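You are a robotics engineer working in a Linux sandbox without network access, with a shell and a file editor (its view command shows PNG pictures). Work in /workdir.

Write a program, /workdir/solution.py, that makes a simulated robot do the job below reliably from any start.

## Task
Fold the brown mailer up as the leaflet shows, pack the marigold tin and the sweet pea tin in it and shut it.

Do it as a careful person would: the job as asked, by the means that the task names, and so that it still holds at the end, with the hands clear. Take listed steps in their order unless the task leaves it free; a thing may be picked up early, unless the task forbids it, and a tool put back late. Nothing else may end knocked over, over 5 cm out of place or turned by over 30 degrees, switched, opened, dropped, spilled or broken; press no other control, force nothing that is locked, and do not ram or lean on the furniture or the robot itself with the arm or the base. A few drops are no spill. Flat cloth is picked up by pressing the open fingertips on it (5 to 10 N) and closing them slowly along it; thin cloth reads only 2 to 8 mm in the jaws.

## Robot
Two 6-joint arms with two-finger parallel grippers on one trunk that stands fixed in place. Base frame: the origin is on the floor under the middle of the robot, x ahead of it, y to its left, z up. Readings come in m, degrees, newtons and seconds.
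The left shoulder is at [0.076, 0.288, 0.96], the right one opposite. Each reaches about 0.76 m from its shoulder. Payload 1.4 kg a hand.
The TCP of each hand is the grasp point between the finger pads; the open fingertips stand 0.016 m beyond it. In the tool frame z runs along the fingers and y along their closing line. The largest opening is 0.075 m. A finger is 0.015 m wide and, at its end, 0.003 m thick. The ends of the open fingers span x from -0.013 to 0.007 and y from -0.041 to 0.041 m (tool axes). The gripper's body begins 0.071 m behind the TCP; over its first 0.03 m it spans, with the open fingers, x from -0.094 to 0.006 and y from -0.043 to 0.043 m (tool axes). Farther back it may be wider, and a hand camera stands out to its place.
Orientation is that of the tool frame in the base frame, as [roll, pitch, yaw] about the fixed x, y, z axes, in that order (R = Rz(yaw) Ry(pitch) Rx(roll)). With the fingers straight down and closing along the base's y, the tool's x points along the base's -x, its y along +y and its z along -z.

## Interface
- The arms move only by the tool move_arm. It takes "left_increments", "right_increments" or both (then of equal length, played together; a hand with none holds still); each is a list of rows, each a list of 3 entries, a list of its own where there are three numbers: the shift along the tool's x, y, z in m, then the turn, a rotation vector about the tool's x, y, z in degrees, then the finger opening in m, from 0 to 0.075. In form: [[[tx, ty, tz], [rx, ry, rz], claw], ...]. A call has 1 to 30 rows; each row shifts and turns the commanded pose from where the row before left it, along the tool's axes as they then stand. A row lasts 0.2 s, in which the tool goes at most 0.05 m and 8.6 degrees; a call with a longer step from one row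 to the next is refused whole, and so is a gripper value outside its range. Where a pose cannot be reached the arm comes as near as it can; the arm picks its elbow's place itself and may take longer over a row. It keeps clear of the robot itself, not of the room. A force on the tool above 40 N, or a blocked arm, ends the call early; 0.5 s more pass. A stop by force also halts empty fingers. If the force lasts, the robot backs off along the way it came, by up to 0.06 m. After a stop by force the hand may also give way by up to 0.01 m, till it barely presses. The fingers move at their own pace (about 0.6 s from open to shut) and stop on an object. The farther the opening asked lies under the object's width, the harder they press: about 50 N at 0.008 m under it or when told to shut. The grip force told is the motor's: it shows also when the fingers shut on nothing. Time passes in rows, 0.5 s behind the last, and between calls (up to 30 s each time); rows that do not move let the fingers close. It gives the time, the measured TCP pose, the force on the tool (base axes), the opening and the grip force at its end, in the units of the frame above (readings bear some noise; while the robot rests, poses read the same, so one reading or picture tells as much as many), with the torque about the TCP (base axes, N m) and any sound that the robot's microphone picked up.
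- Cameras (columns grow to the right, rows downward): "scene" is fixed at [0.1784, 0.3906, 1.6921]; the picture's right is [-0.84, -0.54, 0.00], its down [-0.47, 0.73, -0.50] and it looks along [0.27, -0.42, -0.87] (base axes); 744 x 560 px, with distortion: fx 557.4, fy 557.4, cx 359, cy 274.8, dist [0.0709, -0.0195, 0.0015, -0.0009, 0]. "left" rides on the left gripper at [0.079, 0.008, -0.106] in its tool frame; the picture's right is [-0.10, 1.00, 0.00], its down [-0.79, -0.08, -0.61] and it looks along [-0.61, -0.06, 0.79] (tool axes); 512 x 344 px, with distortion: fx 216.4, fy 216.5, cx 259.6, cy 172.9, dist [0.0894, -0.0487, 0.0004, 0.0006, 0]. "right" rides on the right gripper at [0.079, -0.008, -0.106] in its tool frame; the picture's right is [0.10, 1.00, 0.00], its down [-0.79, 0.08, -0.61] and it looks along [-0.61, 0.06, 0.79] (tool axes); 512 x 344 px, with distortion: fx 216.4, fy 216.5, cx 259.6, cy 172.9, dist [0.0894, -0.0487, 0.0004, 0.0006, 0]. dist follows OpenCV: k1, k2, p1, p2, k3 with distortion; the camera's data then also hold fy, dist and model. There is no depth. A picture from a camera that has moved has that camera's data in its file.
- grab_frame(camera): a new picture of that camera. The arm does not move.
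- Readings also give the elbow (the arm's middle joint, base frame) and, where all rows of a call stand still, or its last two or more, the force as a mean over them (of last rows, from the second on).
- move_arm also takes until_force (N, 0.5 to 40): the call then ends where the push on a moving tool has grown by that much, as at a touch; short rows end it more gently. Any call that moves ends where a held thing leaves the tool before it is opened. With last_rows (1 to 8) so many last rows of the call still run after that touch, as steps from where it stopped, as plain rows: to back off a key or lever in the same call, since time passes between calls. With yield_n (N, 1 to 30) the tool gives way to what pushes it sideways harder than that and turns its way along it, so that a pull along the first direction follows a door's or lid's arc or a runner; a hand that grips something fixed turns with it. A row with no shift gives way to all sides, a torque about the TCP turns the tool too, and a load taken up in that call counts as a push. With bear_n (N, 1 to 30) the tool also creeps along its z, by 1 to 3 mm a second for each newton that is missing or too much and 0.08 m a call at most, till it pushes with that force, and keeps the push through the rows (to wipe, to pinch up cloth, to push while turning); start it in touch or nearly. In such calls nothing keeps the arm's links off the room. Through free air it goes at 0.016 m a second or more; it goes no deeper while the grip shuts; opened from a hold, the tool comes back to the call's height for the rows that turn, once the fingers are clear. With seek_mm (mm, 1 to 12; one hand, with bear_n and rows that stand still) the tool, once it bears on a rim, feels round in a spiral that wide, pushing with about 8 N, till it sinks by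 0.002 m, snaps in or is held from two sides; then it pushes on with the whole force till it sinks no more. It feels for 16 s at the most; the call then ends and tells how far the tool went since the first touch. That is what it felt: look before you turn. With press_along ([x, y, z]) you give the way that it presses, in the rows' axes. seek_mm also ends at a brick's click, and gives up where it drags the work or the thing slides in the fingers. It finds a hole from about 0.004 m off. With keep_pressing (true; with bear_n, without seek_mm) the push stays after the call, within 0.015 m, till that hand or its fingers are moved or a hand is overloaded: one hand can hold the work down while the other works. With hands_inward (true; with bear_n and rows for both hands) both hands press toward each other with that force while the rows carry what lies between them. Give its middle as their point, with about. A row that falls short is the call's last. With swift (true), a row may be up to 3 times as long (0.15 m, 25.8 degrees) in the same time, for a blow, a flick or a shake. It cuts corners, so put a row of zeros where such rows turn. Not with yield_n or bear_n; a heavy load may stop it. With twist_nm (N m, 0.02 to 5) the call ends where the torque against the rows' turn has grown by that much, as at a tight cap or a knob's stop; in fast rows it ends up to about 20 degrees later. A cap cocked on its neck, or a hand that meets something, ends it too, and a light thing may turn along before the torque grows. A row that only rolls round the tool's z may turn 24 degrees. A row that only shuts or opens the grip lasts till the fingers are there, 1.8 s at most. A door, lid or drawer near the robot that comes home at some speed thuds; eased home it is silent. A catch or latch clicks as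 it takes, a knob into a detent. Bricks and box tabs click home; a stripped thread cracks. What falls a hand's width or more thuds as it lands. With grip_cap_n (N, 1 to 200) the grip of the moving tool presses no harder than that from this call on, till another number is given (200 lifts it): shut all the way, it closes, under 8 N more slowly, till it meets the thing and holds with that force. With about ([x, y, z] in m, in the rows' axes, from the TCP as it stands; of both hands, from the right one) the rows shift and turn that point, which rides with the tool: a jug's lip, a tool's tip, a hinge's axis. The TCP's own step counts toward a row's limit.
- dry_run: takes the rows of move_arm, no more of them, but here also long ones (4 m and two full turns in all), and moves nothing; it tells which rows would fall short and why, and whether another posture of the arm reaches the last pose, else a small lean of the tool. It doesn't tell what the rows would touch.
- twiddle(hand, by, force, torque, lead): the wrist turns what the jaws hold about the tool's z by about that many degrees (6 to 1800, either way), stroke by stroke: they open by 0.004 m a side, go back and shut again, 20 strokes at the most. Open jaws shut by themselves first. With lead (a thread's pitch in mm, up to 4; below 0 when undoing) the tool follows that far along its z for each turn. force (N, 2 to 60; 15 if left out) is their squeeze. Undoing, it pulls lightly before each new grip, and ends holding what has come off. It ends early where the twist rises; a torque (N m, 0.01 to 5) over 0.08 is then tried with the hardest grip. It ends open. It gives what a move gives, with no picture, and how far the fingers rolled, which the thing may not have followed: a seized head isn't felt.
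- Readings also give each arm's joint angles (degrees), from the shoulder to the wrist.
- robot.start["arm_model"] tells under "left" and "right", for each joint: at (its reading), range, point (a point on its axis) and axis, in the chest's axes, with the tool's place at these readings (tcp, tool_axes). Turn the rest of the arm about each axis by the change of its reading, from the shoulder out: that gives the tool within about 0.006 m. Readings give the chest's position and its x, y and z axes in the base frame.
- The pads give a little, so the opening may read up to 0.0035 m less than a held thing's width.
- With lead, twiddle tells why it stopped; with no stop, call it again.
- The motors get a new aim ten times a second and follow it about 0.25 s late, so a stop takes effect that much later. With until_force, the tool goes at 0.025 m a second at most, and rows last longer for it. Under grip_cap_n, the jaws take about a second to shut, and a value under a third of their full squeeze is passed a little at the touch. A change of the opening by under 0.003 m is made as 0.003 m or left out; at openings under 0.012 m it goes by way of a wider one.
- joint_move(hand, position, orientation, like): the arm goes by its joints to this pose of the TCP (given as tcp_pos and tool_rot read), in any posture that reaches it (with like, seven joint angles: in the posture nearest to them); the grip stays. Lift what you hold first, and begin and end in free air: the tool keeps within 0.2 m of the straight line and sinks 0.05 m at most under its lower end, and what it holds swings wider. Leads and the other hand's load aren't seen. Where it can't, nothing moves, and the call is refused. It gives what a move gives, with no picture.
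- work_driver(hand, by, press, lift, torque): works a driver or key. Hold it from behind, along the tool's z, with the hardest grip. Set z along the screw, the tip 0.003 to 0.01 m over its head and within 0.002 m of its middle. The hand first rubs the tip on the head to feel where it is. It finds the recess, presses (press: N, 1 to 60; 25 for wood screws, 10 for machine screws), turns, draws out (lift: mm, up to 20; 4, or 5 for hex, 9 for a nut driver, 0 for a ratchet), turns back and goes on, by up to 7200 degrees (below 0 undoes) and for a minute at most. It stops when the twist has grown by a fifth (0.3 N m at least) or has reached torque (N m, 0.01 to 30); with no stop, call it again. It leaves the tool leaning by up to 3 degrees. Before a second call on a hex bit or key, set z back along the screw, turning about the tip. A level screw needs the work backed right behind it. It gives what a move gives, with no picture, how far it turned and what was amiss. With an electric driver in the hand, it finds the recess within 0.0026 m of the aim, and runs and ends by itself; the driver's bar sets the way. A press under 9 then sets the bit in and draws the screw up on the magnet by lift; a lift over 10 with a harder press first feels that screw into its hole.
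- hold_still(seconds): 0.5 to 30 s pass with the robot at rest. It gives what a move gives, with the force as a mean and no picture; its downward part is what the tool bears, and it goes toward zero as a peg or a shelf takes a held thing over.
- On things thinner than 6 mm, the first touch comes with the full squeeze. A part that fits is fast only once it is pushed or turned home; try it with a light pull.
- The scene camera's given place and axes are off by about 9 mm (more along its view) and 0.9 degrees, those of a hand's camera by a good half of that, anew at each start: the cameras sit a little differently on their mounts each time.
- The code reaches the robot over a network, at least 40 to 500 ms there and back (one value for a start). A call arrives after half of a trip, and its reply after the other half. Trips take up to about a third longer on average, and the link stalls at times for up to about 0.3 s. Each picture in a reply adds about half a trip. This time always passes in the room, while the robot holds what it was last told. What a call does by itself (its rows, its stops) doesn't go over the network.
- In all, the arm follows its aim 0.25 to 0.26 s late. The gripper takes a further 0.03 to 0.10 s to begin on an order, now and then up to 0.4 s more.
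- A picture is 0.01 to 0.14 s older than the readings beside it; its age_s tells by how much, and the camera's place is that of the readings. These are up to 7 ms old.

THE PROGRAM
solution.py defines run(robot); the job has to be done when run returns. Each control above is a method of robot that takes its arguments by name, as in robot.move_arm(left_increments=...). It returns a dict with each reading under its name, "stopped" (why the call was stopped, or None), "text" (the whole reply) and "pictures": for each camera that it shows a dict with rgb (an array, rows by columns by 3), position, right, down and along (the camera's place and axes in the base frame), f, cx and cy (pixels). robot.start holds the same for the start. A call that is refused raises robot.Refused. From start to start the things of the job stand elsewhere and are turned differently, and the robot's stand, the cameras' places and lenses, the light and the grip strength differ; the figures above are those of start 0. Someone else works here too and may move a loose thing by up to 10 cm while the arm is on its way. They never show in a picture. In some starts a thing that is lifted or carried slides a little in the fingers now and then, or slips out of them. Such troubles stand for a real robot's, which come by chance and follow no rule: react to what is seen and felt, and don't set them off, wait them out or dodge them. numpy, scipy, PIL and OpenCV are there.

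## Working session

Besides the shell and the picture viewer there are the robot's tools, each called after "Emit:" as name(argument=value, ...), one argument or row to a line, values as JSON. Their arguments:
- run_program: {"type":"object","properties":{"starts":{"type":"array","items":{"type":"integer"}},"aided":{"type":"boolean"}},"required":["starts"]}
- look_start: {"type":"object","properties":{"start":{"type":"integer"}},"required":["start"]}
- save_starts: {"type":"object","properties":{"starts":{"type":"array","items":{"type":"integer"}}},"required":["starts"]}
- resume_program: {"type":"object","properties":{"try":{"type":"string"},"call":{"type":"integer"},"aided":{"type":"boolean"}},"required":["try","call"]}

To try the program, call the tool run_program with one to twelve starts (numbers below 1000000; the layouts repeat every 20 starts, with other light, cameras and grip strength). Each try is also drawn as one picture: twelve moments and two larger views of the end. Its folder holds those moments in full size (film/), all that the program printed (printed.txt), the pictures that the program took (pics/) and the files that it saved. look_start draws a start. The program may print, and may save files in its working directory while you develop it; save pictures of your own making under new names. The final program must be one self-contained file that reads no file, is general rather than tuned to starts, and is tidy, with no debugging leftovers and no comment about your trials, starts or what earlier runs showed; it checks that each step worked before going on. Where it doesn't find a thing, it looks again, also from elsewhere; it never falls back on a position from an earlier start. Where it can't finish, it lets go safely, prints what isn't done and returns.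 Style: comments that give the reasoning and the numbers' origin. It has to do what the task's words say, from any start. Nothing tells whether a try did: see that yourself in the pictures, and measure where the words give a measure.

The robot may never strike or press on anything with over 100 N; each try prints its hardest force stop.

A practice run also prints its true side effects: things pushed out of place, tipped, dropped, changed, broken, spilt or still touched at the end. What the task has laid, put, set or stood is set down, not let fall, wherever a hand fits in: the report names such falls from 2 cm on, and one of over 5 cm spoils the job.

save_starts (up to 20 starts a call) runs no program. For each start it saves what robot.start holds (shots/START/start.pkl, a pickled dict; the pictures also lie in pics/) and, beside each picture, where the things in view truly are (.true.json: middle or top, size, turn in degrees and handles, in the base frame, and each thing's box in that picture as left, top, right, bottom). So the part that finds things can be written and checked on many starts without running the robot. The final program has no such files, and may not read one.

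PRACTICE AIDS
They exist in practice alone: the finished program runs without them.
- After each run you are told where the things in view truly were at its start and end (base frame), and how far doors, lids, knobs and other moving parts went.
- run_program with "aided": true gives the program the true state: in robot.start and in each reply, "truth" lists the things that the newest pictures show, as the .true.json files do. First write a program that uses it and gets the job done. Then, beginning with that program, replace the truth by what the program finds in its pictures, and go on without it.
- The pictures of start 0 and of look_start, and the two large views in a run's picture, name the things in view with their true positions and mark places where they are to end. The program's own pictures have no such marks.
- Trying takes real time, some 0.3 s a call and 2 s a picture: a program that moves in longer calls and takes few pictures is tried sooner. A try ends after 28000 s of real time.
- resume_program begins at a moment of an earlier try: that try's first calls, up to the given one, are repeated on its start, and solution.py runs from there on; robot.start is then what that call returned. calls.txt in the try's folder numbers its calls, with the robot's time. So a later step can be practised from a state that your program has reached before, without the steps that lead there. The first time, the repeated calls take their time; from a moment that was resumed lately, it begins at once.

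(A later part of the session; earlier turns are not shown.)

```bash
cd /workdir; ls; wc -l src/*.py; cat src/a_geom.py src/a_hand.py src/b_arm.py
```

```text
ck.py
dev
mk.sh
mock.py
old
pics
runs
shots
solution.py
src
start0
   90 src/a_geom.py
   35 src/a_hand.py
  203 src/b_arm.py
   82 src/c_model.py
   17 src/d_cam.py
  102 src/e_flat.py
   78 src/f_plan.py
  146 src/g_strokes.py
   99 src/h_bench.py
    9 src/pre.py
   22 src/t1.py
   28 src/t2.py
    8 src/t3.py
   40 src/x_dev.py
    1 src/y_ck.py
   39 src/z1.py
  999 total
from itertools import product

import cv2
import numpy as np
from scipy.ndimage import map_coordinates
from scipy.optimize import least_squares
from scipy.spatial.transform import Rotation

# All lengths are in mm and all angles in degrees; the robot's metres are converted where they come in.
X, Y, Z = np.eye(3)


class Trouble(Exception):
    """A step did not work out."""


def vec(*parts):
    return np.array(parts, float)


def unit(v):
    v = np.asarray(v, float)
    return v / np.linalg.norm(v)


def sin(angle):
    return np.sin(np.radians(angle))


def cos(angle):
    return np.cos(np.radians(angle))


def angle_of(x, y):
    return np.degrees(np.arctan2(y, x))


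def turn(axis, angle):
    """Rotation matrix about a unit axis."""
    x, y, z = axis
    c, s = cos(angle), sin(angle)
    k = 1 - c
    return np.array([[c + x * x * k, x * y * k - z * s, x * z * k + y * s],
                     [y * x * k + z * s, c + y * y * k, y * z * k - x * s],
                     [z * x * k - y * s, z * y * k + x * s, c + z * z * k]])


def from_rotvec(v):
    angle = np.linalg.norm(v)
    return turn(np.asarray(v) / angle, angle) if angle > 1e-12 else np.eye(3)


def to_rotvec(R):
    return Rotation.from_matrix(R).as_rotvec(degrees=True)


def pose(position, R=np.eye(3)):
    T = np.eye(4)
    T[:3, :3], T[:3, 3] = R, position
    return T


def inverse(T):
    return pose(-T[:3, :3].T @ T[:3, 3], T[:3, :3].T)


def apply(T, points):
    return np.asarray(points, float) @ T[:3, :3].T + T[:3, 3]


def nudge(T, six):
    """The pose shifted and turned about its own origin, both along the outer axes."""
    return pose(T[:3, 3] + six[:3], from_rotvec(six[3:]) @ T[:3, :3])


def difference(A, B):
    """The nudge that takes pose A to pose B."""
    return np.r_[B[:3, 3] - A[:3, 3], to_rotvec(B[:3, :3] @ A[:3, :3].T)]


def pieces(A, B, step, swing):
    """Into how many pieces the way from A to B must be cut to keep within a step and a swing."""
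    d = difference(A, B)
    return max(1, int(np.ceil(max(np.linalg.norm(d[:3]) / step, np.linalg.norm(d[3:]) / swing) - 1e-6)))


def raised(T, height):
    return pose(T[:3, 3] + height * Z, T[:3, :3])


# The hand in the tool's frame, as blocks from corner to corner: body, motor with wrist, and camera on its stalk.
BLOCKS = np.array([[(-94, -43, -101), (7, 43, -71)], [(-80, -36, -205), (-8, 36, -101)],
                   [(0, -23, -122), (97, 23, -90)]], float)
HAND_CORNERS = np.array([corner for block in BLOCKS for corner in product(*block.T)] + [(0, 0, 16)])
BEAM = 135      # the robot keeps its hands ahead of this x, clear of the beam that carries the arms
FINGER = 2.3    # thickness of a fingertip
WEDGE = 55      # the lowest tilt at which the hand's body still clears the table


def jaws(out, tilt=0, lean=0, spin=0):
    """Tool axes for fingers that close along `out`, leant across that line and then tilted toward `out`."""
    upright = np.c_[np.cross(out, -Z), out, -Z] @ turn(Z, spin)
    return turn(np.cross(Z, out), tilt) @ turn(out, -lean) @ upright


def hand_clearance(T, gap, points):
    """About how far the points stay from the hand. Fingers are placed more surely, so they get 6 mm for free."""
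    local = (points - T[:3, 3]) @ T[:3, :3]
    local = local[abs(local[:, 1]) < 80]
    blocks = np.maximum(BLOCKS[:, :1] - local, local - BLOCKS[:, 1:]).max(2)
    x, y, back = local[:, 0], abs(local[:, 1]) - gap / 2, 16 - local[:, 2]
    # From its tip a finger thickens slowly, and widens at 38 degrees toward -x.
    fingers = np.max([-back, back - 87, x - 7, -0.79 * (x + 6) - 0.62 * back, -y, y - 3 - 0.08 * back], 0)
    fingers = np.where(fingers > 0, fingers + 6, fingers - 3)
    return min(blocks.min(initial=37), fingers.min(initial=37))


def hand_points(T, gap):
    """Points all over the hand, for the other hand to keep clear of."""
    points = [p for low, high in BLOCKS for p in product(*(np.linspace(a, b, 5) for a, b in zip(low, high)))]
    points += [(x, side * (gap / 2 + 2), 16 - back) for side in (-1, 1) for back in range(0, 87, 12)
               for x in np.linspace(7, -6 - 0.78 * back, 2 + back // 15)]
    return apply(T, points)


JOINTS = [0, 1, 3, 4, 5, 6]     # the third of the seven readings is a dummy without range


class Chain:
    """An arm's kinematics, from the model that the robot hands over."""

    def __init__(self, start, hand):
        model = start["arm_model"][hand]
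        chest = pose(1000 * np.array(start["chest position"]), np.array(start["chest axes"]).T)
        self.home = np.array(model["at"])[JOINTS]
        self.limits = np.array(model["range"])[JOINTS] + [4, -4]      # the robot stops some degrees short
        self.points = apply(chest, 1000 * np.array(model["point"])[JOINTS])
        self.axes = np.array([unit(chest[:3, :3] @ a) for a in np.array(model["axis"])[JOINTS]])
        axes = Rotation.from_matrix(chest[:3, :3] @ np.array(model["tool_axes"]).T).as_matrix()
        self.tool = pose(apply(chest, 1000 * np.array(model["tcp"])), axes)
        T, self.upright, axes = self.links(vec(0, 0, 0, 0, 90, 0))      # the arm stretched straight up
        self.sense = axes[0, 2]         # the left arm counts its first, fifth and sixth joint the other way round
        self.wrist = apply(inverse(T), vec(*self.upright[5, :2], self.upright[4, 2]))

    def links(self, q):
        """The tool's pose, and a point and the direction of each joint's axis."""
        R, p, points, axes = np.eye(3), np.zeros(3), [], []
        for point, axis, angle in zip(self.points, self.axes, q - self.home):
            points.append(R @ point + p)
            axes.append(R @ axis)
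            R = R @ turn(axis, angle)
            p = points[-1] - R @ point
        return pose(p, R) @ self.tool, np.array(points), np.array(axes)

    def forward(self, q):
        return self.links(q)[0]

    def jacobian(self, q):
        """The tool's pose, and its shift (mm) and turn (degrees) per degree of each joint."""
        T, points, axes = self.links(q)
        return T, np.vstack([np.radians(np.cross(axes, T[:3, 3] - points)).T, axes.T])

    def rough(self, poses):
        """Joint angles for many poses at once, in closed form, and how many degrees the elbow is from straight."""
        foot, shoulder, elbow, forearm, wrist = self.upright[:5]
        R = poses[..., :3, :3]
        x, y, z = np.moveaxis(poses[..., :3, 3] + R @ self.wrist - vec(*foot[:2], shoulder[2]), -1, 0)
        heading = angle_of(x, y)
        across = R[..., 1, :] * cos(heading)[..., None] - R[..., 0, :] * sin(heading)[..., None]
        pitch = angle_of(R[..., 2, 2], R[..., 0, 2] * cos(heading) + R[..., 1, 2] * sin(heading)) % 360
        out = np.hypot(x, y) - (shoulder - foot)[0] - (wrist - forearm)[2] * sin(pitch)
        up = z - (wrist - forearm)[2] * cos(pitch)
        a, b = np.linalg.norm(elbow - shoulder), np.linalg.norm(forearm - elbow)
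        stretch = (out ** 2 + up ** 2 - a * a - b * b) / (2 * a * b)
        bend = np.degrees(np.arccos(np.clip(stretch, -1, 1)))
        q2 = angle_of(up, out) - angle_of(a + b * cos(bend), b * sin(bend))
        q3 = bend - angle_of((forearm - elbow)[2], (forearm - elbow)[0])
        side, roll = -np.degrees(np.arcsin(np.clip(across[..., 2], -1, 1))), angle_of(across[..., 1], across[..., 0])
        q = np.stack([self.sense * heading, q2, q3, pitch - q2 - q3, 90 + self.sense * side, self.sense * roll], -1)
        return q, bend - 100 * np.maximum(stretch - 1, 0)

    def solve(self, goal, q, bounded=True):
        """Joint angles for a pose, and by how much they miss it (a degree counts as 3 mm)."""
        weight = vec(1, 1, 1, 3, 3, 3)
        for _ in range(50):
            T, J = self.jacobian(q)
            miss = difference(T, goal) * weight
            if np.linalg.norm(miss) < 0.02:
                break
            J = J * weight[:, None]
            step = np.linalg.solve(J.T @ J + 0.005 * np.eye(6), J.T @ miss)
            q = q + step * min(1, 20 / abs(step).max())
            q = np.clip(q, *self.limits.T) if bounded else q
        return q, np.linalg.norm(miss)


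class Arm:
    """One arm, moved by where its fingers truly are.

    Each joint is a spring behind a dead band of friction. So the command leads every joint by that
    dead band in the way it has to go, and further by the wind-up that a wanted push takes.
    """

    STIFFNESS = np.radians(vec(80, 80, 80, 10, 10, 10))     # N m per degree: read torque over lag

    def __init__(self, robot, hand):
        self.robot, self.hand = robot, hand
        self.chain = Chain(robot.start, hand)
        self.offset = np.zeros(6)       # true joint angles less the read ones
        self.read(robot.start)
        self.command = self.chain.forward(self.q)
        self.aim = self.q.copy()
        self.way = np.zeros(6)
        self.lead = {way: way * vec(0.2, 0.7, 0.5, 0.3, 0.35, 0.4) for way in (-1, 1)}
        self.push = np.zeros(6)         # force on the surroundings and its moment about the TCP
        self.opening = 75.0
        self.extra = 0.0
        self.mount = self.given_mount = inverse(self.told) @ camera_pose(robot.start["pictures"][hand])

    def read(self, reply):
        get = lambda name: np.array(reply[f"{self.hand}_{name}"], float)
        told = pose(1000 * get("tcp_pos"), Rotation.from_euler("xyz", get("tool_rot"), degrees=True).as_matrix())
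        self.q = self.chain.solve(told, get("joint angles")[JOINTS], False)[0]      # finer than the joints' readings
        self.told = told
        self.force, self.torque = get("wrist_force"), get("torque")
        self.gap, self.grip = 1000 * float(get("opening")), float(get("grasp_force"))

    def pose(self):
        return self.chain.forward(self.q + self.offset)

    def goal(self):
        return self.chain.forward(self.aim + self.offset)

    def joints_for(self, T, near):
        q, miss = self.chain.solve(T, near + self.offset)
        return q - self.offset, miss

    def slack(self, poses):
        """Degrees that the tightest joint has to spare at each pose; nearness to the robot's beam counts alike."""
        q, bend = self.chain.rough(poses)
        q = q - self.offset
        joints = np.minimum(q - self.chain.limits[:, 0], self.chain.limits[:, 1] - q).min(-1)
        nearest = (poses[..., 0, :3] @ HAND_CORNERS.T).min(-1) + poses[..., 0, 3]
        return np.minimum(np.minimum(joints, (bend - 20) / 2), (nearest - BEAM) / 2)

    def command_for(self, q, push):
        lead = np.where(self.way > 0, self.lead[1], self.lead[-1]) * abs(self.way)
        J = self.chain.jacobian(q)[1]
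        torque = np.degrees(J[:3].T) @ push[:3] / 1000 + J[3:].T @ push[3:]
        return self.chain.forward(q + lead + torque / self.STIFFNESS)

    def rows_to(self, command, opening, step=45):
        """Rows from the last command to this one, within the 50 mm and 8.6 degrees that a row may have."""
        rows, first = [], self.command
        count = pieces(first, command, step, 8)
        for k in range(1, count + 1):
            T = nudge(first, difference(first, command) * k / count)
            row = inverse(self.command) @ T
            rows.append([(row[:3, 3] / 1000).tolist(), to_rotvec(row[:3, :3]).tolist(), opening / 1000])
            self.command = T
        return rows

    def move(self, path, opening=None, force=(0, 0, 0), at=16 * Z, step=30, swing=7, free=False, **options):
        """Follows poses in rows of at most `step` and `swing`; `opening` and `force` may be given per pose."""
        path = [path] if isinstance(path, np.ndarray) else path
        openings = np.broadcast_to(self.opening if opening is None else opening, len(path))
        forces = np.broadcast_to(force, (len(path), 3))
        rows, last, before = [], self.goal(), self.q
        for T, gap, force in zip(path, openings, forces):
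            push = np.r_[force, np.cross(T[:3, :3] @ at, force) / 1000]
            count = max(pieces(last, T, step, swing), int(np.linalg.norm(push - self.push) / 3))
            for k in range(1, count + 1):
                q, miss = self.joints_for(nudge(last, difference(last, T) * k / count), self.aim)
                if miss > 2:
                    raise Trouble(f"the {self.hand} arm cannot reach its place")
                self.way = np.where(abs(q - self.aim) > 0.03, np.sign(q - self.aim), self.way)
                self.aim = q
                between = float(self.opening + (gap - self.opening) * k / count)
                command = self.command_for(q, self.push + (push - self.push) * k / count)
                rows += self.rows_to(command, between, min(45, 1.3 * step))
            last, self.opening, self.push = T, float(gap), push
        self.send(rows, options)
        if free:
            self.learn(before)

    def posture(self, T):
        q, miss = self.joints_for(T, self.chain.rough(T)[0] - self.offset)
        if miss > 1:
            raise Trouble(f"the {self.hand} arm cannot reach its place")
        return q

    def between(self, first, last):
        """Poses along a move by the joints, which stay within their ranges on the way."""
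        count = int(abs(last - first).max() / 4) + 1
        return [self.chain.forward(self.offset + q) for q in np.linspace(first, last, count + 1)[1:]]

    def travel(self, T, opening=None):
        self.move(self.between(self.aim, self.posture(T)), opening, step=45, swing=8, free=True)

    def send(self, rows, options):
        for k in range(0, len(rows), 30):
            reply = self.robot.move_arm(**{f"{self.hand}_increments": rows[k:k + 30]}, **options)
            self.read(reply)
            halts = [reply["stopped"]] + [text for key, text in reply.items() if "out of reach" in key]
            if any(halts):
                raise Trouble(f"the {self.hand} arm stopped: {[text for text in halts if text]}")

    def learn(self, before):
        """After a move through free air, what a joint trails its command by is its dead band."""
        lag = self.chain.solve(self.command, self.q, False)[0] - self.q
        for k in np.nonzero((self.q - before) * self.way > 0.1)[0]:
            self.lead[int(self.way[k])][k] += 0.6 * (lag[k] - self.lead[int(self.way[k])][k])

    def settle(self, tolerance=0.8):
        """In free air, leads the joints that are still off the rest of their way."""
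        for _ in range(4):
            miss = difference(self.pose(), self.goal())
            if np.linalg.norm(miss[:3]) < tolerance and np.linalg.norm(miss[3:]) < tolerance / 2:
                return
            before, off = self.q, self.aim - self.q
            self.way = np.where(abs(off) > 0.04, np.sign(off), 0)
            self.send(self.rows_to(self.command_for(self.aim, self.push), self.opening), {})
            lag = self.chain.solve(self.command, self.q, False)[0] - self.q
            for k in np.nonzero(self.way)[0]:
                lead = self.lead[int(self.way[k])]
                lead[k] += 0.8 * (self.aim[k] - self.q[k])
```

```bash
cd /workdir; cat src/c_model.py src/f_plan.py src/g_strokes.py src/h_bench.py
```

```text
TABLE = 740.0       # height of the table top
CARD = 1.6          # thickness of the card


def mirrored(outline):
    return [(-u, v) for u, v in outline[::-1]]


def blank_panels():
    """Name -> (parent, a point of the crease, the crease's axis, outline), all in the flat blank.

    The box's frame has u along the long side (to the right, seen from the front), v from the front
    toward the lid and w up; its origin is on the table under the middle of the floor.
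    """
    notch = [(10 * cos(a), -105.4 + 10 * sin(a)) for a in range(180, -1, -45)]
    tuck = [(75, 209.8), (75, 240), (70, 251.5), (57, 257)]
    panels = {
        "floor": (None, None, None, [(-85.7, -53.5), (85.7, -53.5), (85.7, 53.5), (-85.7, 53.5)]),
        "front": ("floor", (0, -53.5), -X, [(83.4, -105.4), (83.4, -53.5), (-83.4, -53.5), (-83.4, -105.4)] + notch),
        "back": ("floor", (0, 53.5), X, [(-83.4, 53.5), (83.4, 53.5), (83.4, 105.4), (-83.4, 105.4)]),
        "lid": ("back", (0, 105.4), X, [(-78, 105.4), (78, 105.4), (78, 209.8), (-78, 209.8)]),
        "tuck": ("lid", (0, 209.8), X, tuck + mirrored(tuck)),
    }
    ear = [(83.4, 56), (130, 56), (133, 58), (133, 88.5), (110, 103), (83.4, 105)]
    right = {
        "back ear": ("back", 83.4, ear),
        "front ear": ("front", 83.4, [(u, -v) for u, v in ear[::-1]]),
        "outer": ("floor", 85.7, [(85.7, -54.5), (137.8, -54.5), (137.8, 54.5), (85.7, 54.5)]),
        "top": ("{} outer", 137.8, [(137.8, -53), (142.7, -52), (142.7, 52), (137.8, 53)]),
        "inner": ("{} top", 142.7, [(142.7, -51.5), (193, -49.5), (193, 49.5), (142.7, 51.5)]),
        "wing": ("lid", 78, [(78, 108), (85, 110), (95, 115.5), (108, 128), (122.5, 152), (122.5, 191), (78, 205.5)]),
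    }
    for side, sign in (("right", 1), ("left", -1)):
        for name, (parent, u, outline) in right.items():
            panels[f"{side} {name}"] = (parent.format(side), (sign * u, 0), -sign * Y,
                                        outline if sign > 0 else mirrored(outline))
    return panels


PANELS = blank_panels()


def panel_poses(angles):
    """Where each panel's part of the flat blank is taken by these fold angles (missing ones are flat)."""
    poses = {}
    for name, (parent, point, axis, _) in PANELS.items():
        if parent is None:
            poses[name] = np.eye(4)
        else:
            R, p = turn(axis, angles.get(name, 0)), vec(*point, CARD / 2)
            poses[name] = poses[parent] @ pose(p - R @ p, R)
    return poses


def corners(name):
    outline = np.array(PANELS[name][3], float)
    return np.c_[outline, np.full(len(outline), CARD / 2)]


def panel_grid(name, pitch=6):
    """Points along a panel's rim and all over it."""
    rim = corners(name)
    edges = [np.linspace(a, b, int(np.linalg.norm(b - a) / pitch) + 1, endpoint=False)
             for a, b in zip(rim, np.roll(rim, -1, 0))]
    inside = [(u, v, CARD / 2) for u, v in product(*(np.arange(min(c) + 4, max(c), 1.5 * pitch) for c in rim.T[:2]))
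              if cv2.pointPolygonTest(rim[:, :2].astype(np.float32), (u, v), False) > 0]
    return np.vstack(edges + [np.reshape(inside, (-1, 3))])


GRIDS = {name: panel_grid(name) for name in PANELS}


def card_points(angles):
    return np.vstack([apply(T, GRIDS[name]) for name, T in panel_poses(angles).items()])


def on_panel(name, angles, u, v, off=0):
    """A point `off` the panel's outer face, and the way in which a push there folds it."""
    T = panel_poses(angles)[name]
    return apply(T, (u, v, -off)), T[:3, 2]


class Key:
    """A moment of a stroke, in the box's frame: the middle between the fingertips and how the hand is swung
    about it, the opening, the force to exert, the fold angles by then, and whether the tips touch anything."""

    def __init__(self, point, swing=np.eye(3), gap=0, force=(0, 0, 0), angles=None, touching=True):
        self.frame, self.gap, self.force = pose(point, swing), gap, vec(*force)
        self.angles, self.touching = angles or {}, touching


def grasp(R, shift=(0, 0, 0)):
    """The tool's pose in a key's frame, set so that the lowest corner of the 10 x 5 mm tips is on its level."""
    return pose(shift + (5 * abs(R[2, 0]) + 2.3 * abs(R[2, 1])) * Z - 16 * R[:, 2], R)


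def leanings(out, leans, cost=0.15, shifts=((0, 0, 0),)):
    """Grasps that close along `out`, each with its cost: the less it leans, the better."""
    return [(grasp(jaws(out, 0, lean, spin), shift), cost * abs(lean) + 0.03 * np.linalg.norm(shift))
            for lean in leans for spin in (0, 180) for shift in shifts]


def pointings(tilts, shifts=((0, 0, 0),), cost=0.1):
    """Grasps for shut fingers that only press, and so may come from any side."""
    return [(grasp(jaws(turn(Z, way) @ X, tilt, 0, spin), shift), cost * tilt + 0.03 * np.linalg.norm(shift))
            for tilt in tilts for way in range(0, 360, 15) for spin in range(0, 360, 45) for shift in shifts]


def thinned(points, pitch=5):
    return points[np.unique(np.round(points / pitch) @ vec(1, 1e3, 1e6), return_index=True)[1]]


class Stroke:
    """What a hand does in one step: named runs of keys, and the grasps that might do for them."""

    def __init__(self, grasps, **runs):
        self.grasps, self.costs = np.array([G for G, _ in grasps]), np.array([cost for _, cost in grasps])
        self.runs = runs
        self.keys = [key for run in runs.values() for key in run]
        self.checked = [key for run in runs.values() for key in run[::-1][::3]] + self.keys[:1]

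    def slack(self, arm, box):
        """For each grasp, the least slack on the way. The roll must not jump from one end of its range to the other."""
        poses = box @ np.array([key.frame for key in self.keys[::2]]) @ self.grasps[:, None]
        jump = abs(np.diff(arm.chain.rough(poses)[0][..., 5], axis=1)).max(1, initial=0)
        return np.where(jump > 120, -99, arm.slack(poses).min(1))

    def options(self, arm, box, angles, things):
        """The grasps that reach and keep clear, best first, as (merit, grasp); `things` are in the box's frame."""
        slack = self.slack(arm, box)
        merits, found = np.minimum(slack, 12) - self.costs, []
        near = []
        for key in self.checked:
            points = np.vstack([card_points({**angles, **key.angles}), things])
            points = points[points[:, 2] > 4]       # what lies flat counts as table
            near.append((points, key))
        for k in np.argsort(-merits):
            if slack[k] < 1:
                continue
            if len(found) >= 3 and merits[k] < found[2][0]:
                break
            least = 12
            for points, key in near:
                T = key.frame @ self.grasps[k]
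                if key.touching:
                    tips = apply(T, [(0, side * key.gap / 2, 16) for side in (-1, 1)])
                    points = points[np.linalg.norm(points[:, None] - tips, axis=2).min(1) > 17]
                least = min(least, hand_clearance(T, key.gap, points), apply(T, HAND_CORNERS[:-1])[:, 2].min())
                if least < 3:
                    break
            else:
                found = sorted(found + [(merits[k] - (12 - least), self.grasps[k])], key=lambda f: -f[0])
        return found[:3]

    def swept(self, G, angles):
        """All that the hand and the card pass through."""
        return thinned(np.vstack([part for key in self.checked for part in
                                  (hand_points(key.frame @ G, key.gap), card_points({**angles, **key.angles}))]))


FRONT, BACK = -Y, Y


def side_of(name):
    return 1 if name.startswith("right") else -1


def tilted(out, tilt):
    return turn(np.cross(Z, out), tilt)


def blend(table, count):
    """Rows of numbers filled in evenly, `count` steps from each given row to the next."""
    table = np.array(table, float)
    return [row for a, b in zip(table, table[1:]) for row in np.linspace(a, b, count + 1)[1:]]


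def prise_stroke(name, edge, out, length):
    """Starts a flap that lies flat. One fingertip presses the card at the crease, the other stands on the table
    and is shut against the flap's edge; then the hand rolls about the crease and friction carries the edge up."""
    shut, press = length - 2, 14 * -Z
    bias = tilted(out, 2.6 - np.degrees(CARD / shut))       # the outer tip lands first: it has only 1.6 mm to bear on

    def key(gap, reach, swing, height=CARD, **more):
        pivot = edge + (reach - gap - FINGER) * out + height * Z
        return Key(pivot + swing @ out * (gap / 2 + FINGER), swing, gap, **more)

    wide, push = shut + 18, 0.7 * press - 2 * out
    rolls = [key(shut, 0, tilted(out, -a), force=push, angles={name: a}) for a in np.arange(4, 33, 4)]
    return Stroke(leanings(out, range(-30, 31, 6), 0.3),
                  above=[key(wide, 6, bias, 45, touching=False)], near=[key(wide, 6, bias, 10)],
                  land=[key(wide, 6, bias, force=press)],
                  shut=[key(gap, max(0, 6 - wide + gap), bias, force=press) for gap in np.linspace(wide, shut, 6)[1:]],
                  start=rolls[:2], lift=rolls[2:],
                  free=[key(wide, 18, tilted(out, -32), force=0.3 * press, angles={name: 12})],
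                  away=[key(wide, 18, tilted(out, -t), h, angles={name: 12}) for t, h in ((32, 12), (15, 50))])


def hold_stroke(spot, shifts):
    """Shut fingertips press the floor on the table, hard enough for some 7 N of friction."""
    above = [Key(spot + 75 * Z, touching=False)]
    return Stroke(pointings(range(10, 56, 9), shifts), above=above, near=[Key(spot + 10 * Z)],
                  press=[Key(spot + CARD * Z, force=-14 * Z)], away=[Key(spot + 10 * Z)] + above)


def wedge_runs(edge, out):
    """Shut fingers, laid low, slide under an edge that has been prised up."""
    key = lambda reach, height, **more: Key(edge + reach * out + (height + 2.4) * Z, tilted(out, WEDGE), **more)
    return dict(above=[key(16, 45, touching=False)], near=[key(12, 8), key(7, 0.5)], under=[key(-5, 0.5)])


def wall_key(name, out, along, radius, angle, tilt, pushing=True, **others):
    """A fingertip on the outer face of the front or back wall."""
    angles = {name: angle, **others}
    point, way = on_panel(name, angles, along, out[1] * (53.5 + radius), FINGER)
    # The crease takes about 50 N mm to start and twice that when folded right over; past 140 degrees
    # the flat ears meet the side flaps and have to be bent back as well.
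    torque = 45 + 0.35 * angle + 6 * max(angle - 138, 0)
    return Key(point, tilted(out, tilt), force=pushing * way * torque / radius, angles=angles)


def overfold_runs(name, out, along, first, others=lambda angle: {}):
    """Card springs back by up to 66 degrees, so a wall that is to stand has to go to about 150."""
    key = lambda angle, pushing: wall_key(name, out, along, 41, angle, 50, pushing, **others(angle))
    stands = {name: 84, **others(84)}
    clear = vec(along, 0, 0) + 90 * out
    return dict(over=[key(a, True) for a in np.linspace(first, 154, 12)],
                back=[key(a, False) for a in np.linspace(145, 60, 9)],
                away=[Key(clear + h * Z, tilted(out, 50), angles=stands, touching=False) for h in (40, 70)])


def front_stroke():
    along = 25      # beside the notch
    rise = [wall_key("front", FRONT, along, *row) for row in blend([(47, 5, WEDGE), (46, 35, WEDGE), (42, 65, 50)], 4)]
    return Stroke(leanings(FRONT, range(-30, 31, 10)), **wedge_runs(vec(along, -105.4, 0), FRONT), rise=rise,
                  **overfold_runs("front", FRONT, along, 72))


def back_stroke():
    """The back wall has no free edge. So the fingertip lifts the tuck's edge, and slides down under lid and
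    wall as these get steep enough to make room for the hand."""
    rise = []
    for v, back, lid, tuck in blend([(252, 0, 0, 12), (250, 16, 15, 15), (200, 24, 22, 12), (155, 46, 21, 12),
                                     (97, 66, 8, 12)], 5):
        angles = dict(back=back, lid=lid, tuck=tuck)
        point, way = on_panel("tuck" if v > 209.8 else "lid" if v > 105.4 else "back", angles, 0, v, FINGER)
        rise.append(Key(point, tilted(BACK, WEDGE), force=way * (60 + 0.35 * back) / (v - 53.5), angles=angles))
    # In the end the lid comes to lie on the hand that holds the floor, and is bent back there.
    lid = lambda angle: dict(lid=np.clip(118 - angle, -34, 6))
    return Stroke(leanings(BACK, range(-30, 31, 10)), **wedge_runs(vec(0, 257, 0), BACK), rise=rise,
                  **overfold_runs("back", BACK, 0, 72, lid))


def ear_stroke(name, angles):
    """A fingertip sweeps the ear round its upright crease, low down, where it hardly tips the wall."""
    side, wall = side_of(name), -1 if "front" in name else 1

    def key(radius, angle, now=None, torque=0, height=20, **more):
        point, way = on_panel(name, {**angles, name: angle}, side * (83.4 + radius), wall * (53.5 + height), 5)
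        return Key(point, force=way * torque / radius, angles={name: angle if now is None else now}, **more)

    rest = angles.get(name, 0)
    return Stroke(pointings(range(15, 56, 8)),
                  above=[key(75, rest - 12, rest, height=75, touching=False)],
                  near=[key(r, rest - 18, rest, touching=False) for r in (70, 38)],
                  over=[key(36, a, torque=15 + 0.15 * a) for a in np.linspace(rest, 150, 15)],
                  back=[key(36, a, max(a, 75)) for a in np.linspace(135, 50, 7)],
                  away=[key(55, 45, 75, height=h, touching=False) for h in (30, 75)])


def side_stroke(side):
    """One fingertip rolls the whole side flap up and over the ears. On the way the jaws open, so that the other
    finger comes down outside the wall; shutting them then presses the inner wall home against the outer one."""
    names = [f"{side} {part}" for part in ("outer", "top", "inner")]
    out = side_of(side) * X

    def key(radius, outer, top, inner, tilt, gap):
        angles, swing = dict(zip(names, (outer, top, inner))), tilted(out, tilt)
        point, way = on_panel(names[2], angles, out[0] * (142.7 + radius), 0, 1.2)
        if gap < 0:     # the outer finger lies on the wall
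            gap = 87.5 - point @ out - FINGER / 2
        force = way * (35 + 0.25 * inner) / radius
        angles[names[0]] = min(outer, 90)
        return Key(point + swing @ out * (gap + FINGER) / 2, swing, gap, force, angles)

    rise = [key(*row) for row in blend([(45, 0, 0, 12, WEDGE, 0), (44, 25, 6, 17, WEDGE, 0), (42, 60, 16, 26, 45, 0),
                                        (38, 95, 32, 38, 20, 0)], 5)]
    over = [key(*row) for row in blend([(38, 95, 32, 38, 20, 0), (35, 95, 45, 45, 0, 65), (33, 93, 70, 65, 0, 50)], 4)]
    home = [key(32, 90, top, inner, 0, -1) for top, inner in blend([(70, 65), (90, 90)], 5)]
    done = dict.fromkeys(names, 90)
    free = [Key(83.3 * out + h * Z, gap=30, angles=done, touching=h < 50) for h in (22, 75)]
    return Stroke(leanings(out, range(-48, 49, 6), 0.1, [(0, v, 0) for v in (-20, -10, 0, 10, 20)]),
                  **wedge_runs(193 * out, out), rise=rise, over=over, home=home, free=free[:1], away=free[1:])


def carry_stroke(name, spot, out, way):
    """The jaws take a wall by its faces and slide the box along `way`, a list of its poses in its present frame."""
    keys = [Key(apply(T, spot + 3 * Z), T[:3, :3], touching=True) for T in way]
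    end = way[-1]
    stroke = Stroke(leanings(out, range(-30, 31, 10)), above=[Key(spot + 55 * Z, gap=40, touching=False)],
                    near=[Key(spot, gap=40)], shut=[Key(spot)], slide=keys, down=[Key(apply(end, spot), end[:3, :3])],
                    free=[Key(apply(end, spot), end[:3, :3], 30)], away=[Key(apply(end, spot + 55 * Z), end[:3, :3], 30)])
    stroke.checked = stroke.keys[:2]
    return stroke


class Grip:
    """A stroke as one arm plays it, with the grasp that was chosen."""

    def __init__(self, bench, arm, stroke, G):
        self.bench, self.arm, self.stroke = bench, arm, stroke
        self.G = G @ pose(-arm.extra * Z)

    def poses(self, keys):
        return [self.bench.box @ key.frame @ self.G for key in keys]

    def come(self):
        first = self.stroke.keys[0]
        self.bench.travel(self.arm, self.poses([first])[0], first.gap)

    def play(self, run, step=7, swing=5, **options):
        keys = self.stroke.runs[run]
        self.arm.move(self.poses(keys), [key.gap for key in keys], [self.bench.box[:3, :3] @ key.force for key in keys],
                      step=step, swing=swing, **options)

    def tip(self):
        """Where the middle between the fingertips has got to, in the box's frame."""
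        return (inverse(self.bench.box) @ self.arm.pose() @ inverse(self.G))[:3, 3]

    def lag(self, run):
        return self.stroke.runs[run][-1].frame[:3, 3] - self.tip()


class Bench:
    """The two arms and what is known of the table; moves the hands about without knocking anything."""

    def __init__(self, robot):
        self.robot = robot
        self.arms = {hand: Arm(robot, hand) for hand in ("left", "right")}
        self.box, self.angles = None, {}
        self.things = np.zeros((0, 3))      # points on whatever else stands on the table

    def other(self, arm):
        return self.arms["right" if arm.hand == "left" else "left"]

    def rest_pose(self, arm):
        return pose(vec(290, 440 * -arm.chain.sense, TABLE + 210), jaws(Y))

    def travel(self, arm, T, gap=None):
        """Through free air, straight by the joints or by the shortest detour over the table that keeps clear."""
        other, gap = self.other(arm), arm.opening if gap is None else gap
        points = np.vstack([self.things, hand_points(other.pose(), other.gap)] +
                           ([] if self.box is None else [apply(self.box, card_points(self.angles))]))
        first, last = arm.aim, arm.posture(T)
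        room = lambda T, gap: min(hand_clearance(T, gap, points), apply(T, HAND_CORNERS)[:, 2].min() - TABLE)
        need = min(20, room(arm.goal(), gap) - 3, room(T, gap) - 3)
        clear = lambda a, b: all(room(P, gap) > need and arm.slack(P) > -3 for P in arm.between(a, b))
        lifts = [vec(0, -a, b, c, 0, 0) for a in (0, 12, 24, 36) for b, c in ((0, 0), (-15, 15), (15, 0))]
        bound = lambda q: np.clip(q, *(arm.chain.limits + [3, -3]).T)
        rest = arm.posture(self.rest_pose(arm))
        ways = [[first, bound(first + a), *via, bound(last + b), last] for a in lifts for b in lifts for via in ([], [rest])]
        ways.sort(key=lambda way: abs(np.diff(way, axis=0) * vec(1, 1, 1, 0.5, 0.5, 0.2)).sum())
        known = {}
        for way in ways:
            legs = [(a, b) for a, b in zip(way, way[1:]) if abs(a - b).max() > 0.01]
            for a, b in legs:
                key = (a.tobytes(), b.tobytes())
                known[key] = known[key] if key in known else clear(a, b)
                if not known[key]:
                    break
            else:
                arm.move([P for a, b in legs for P in arm.between(a, b)] + [T], gap, step=45, swing=8, free=True)
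                return
        raise Trouble(f"there is no free way for the {arm.hand} hand")

    def park(self, arm):
        if np.linalg.norm(difference(arm.goal(), self.rest_pose(arm))) > 5:
            self.travel(arm, self.rest_pose(arm))

    def options(self, stroke, hands, box, things=()):
        things = np.vstack([apply(inverse(box), self.things), *things])
        found = [(merit, self.arms[hand], G) for hand in hands
                 for merit, G in stroke.options(self.arms[hand], box, self.angles, things)]
        return sorted(found, key=lambda option: -option[0])

    def alone(self, stroke, hands=("left", "right")):
        for _, arm, G in self.options(stroke, hands, self.box):
            self.park(self.other(arm))
            return Grip(self, arm, stroke, G)
        raise Trouble("neither hand can get at it")

    def together(self, strokes, hand, hold):
        """Grips for one hand's strokes, and one for the other hand that stays out of the way of them all."""
        arm, grips, swept, angles = self.arms[hand], [], [], self.angles
        for stroke in strokes:
            found = self.options(stroke, [hand], self.box)
            if not found:
                raise Trouble(f"the {hand} hand cannot get at it")
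            grips.append(Grip(self, arm, stroke, found[0][2]))
            swept.append(stroke.swept(found[0][2], angles))
        for _, holder, G in self.options(hold, [self.other(arm).hand], self.box, swept):
            return grips, Grip(self, holder, hold, G)
        raise Trouble("there is no room for the hand that holds the box")
```

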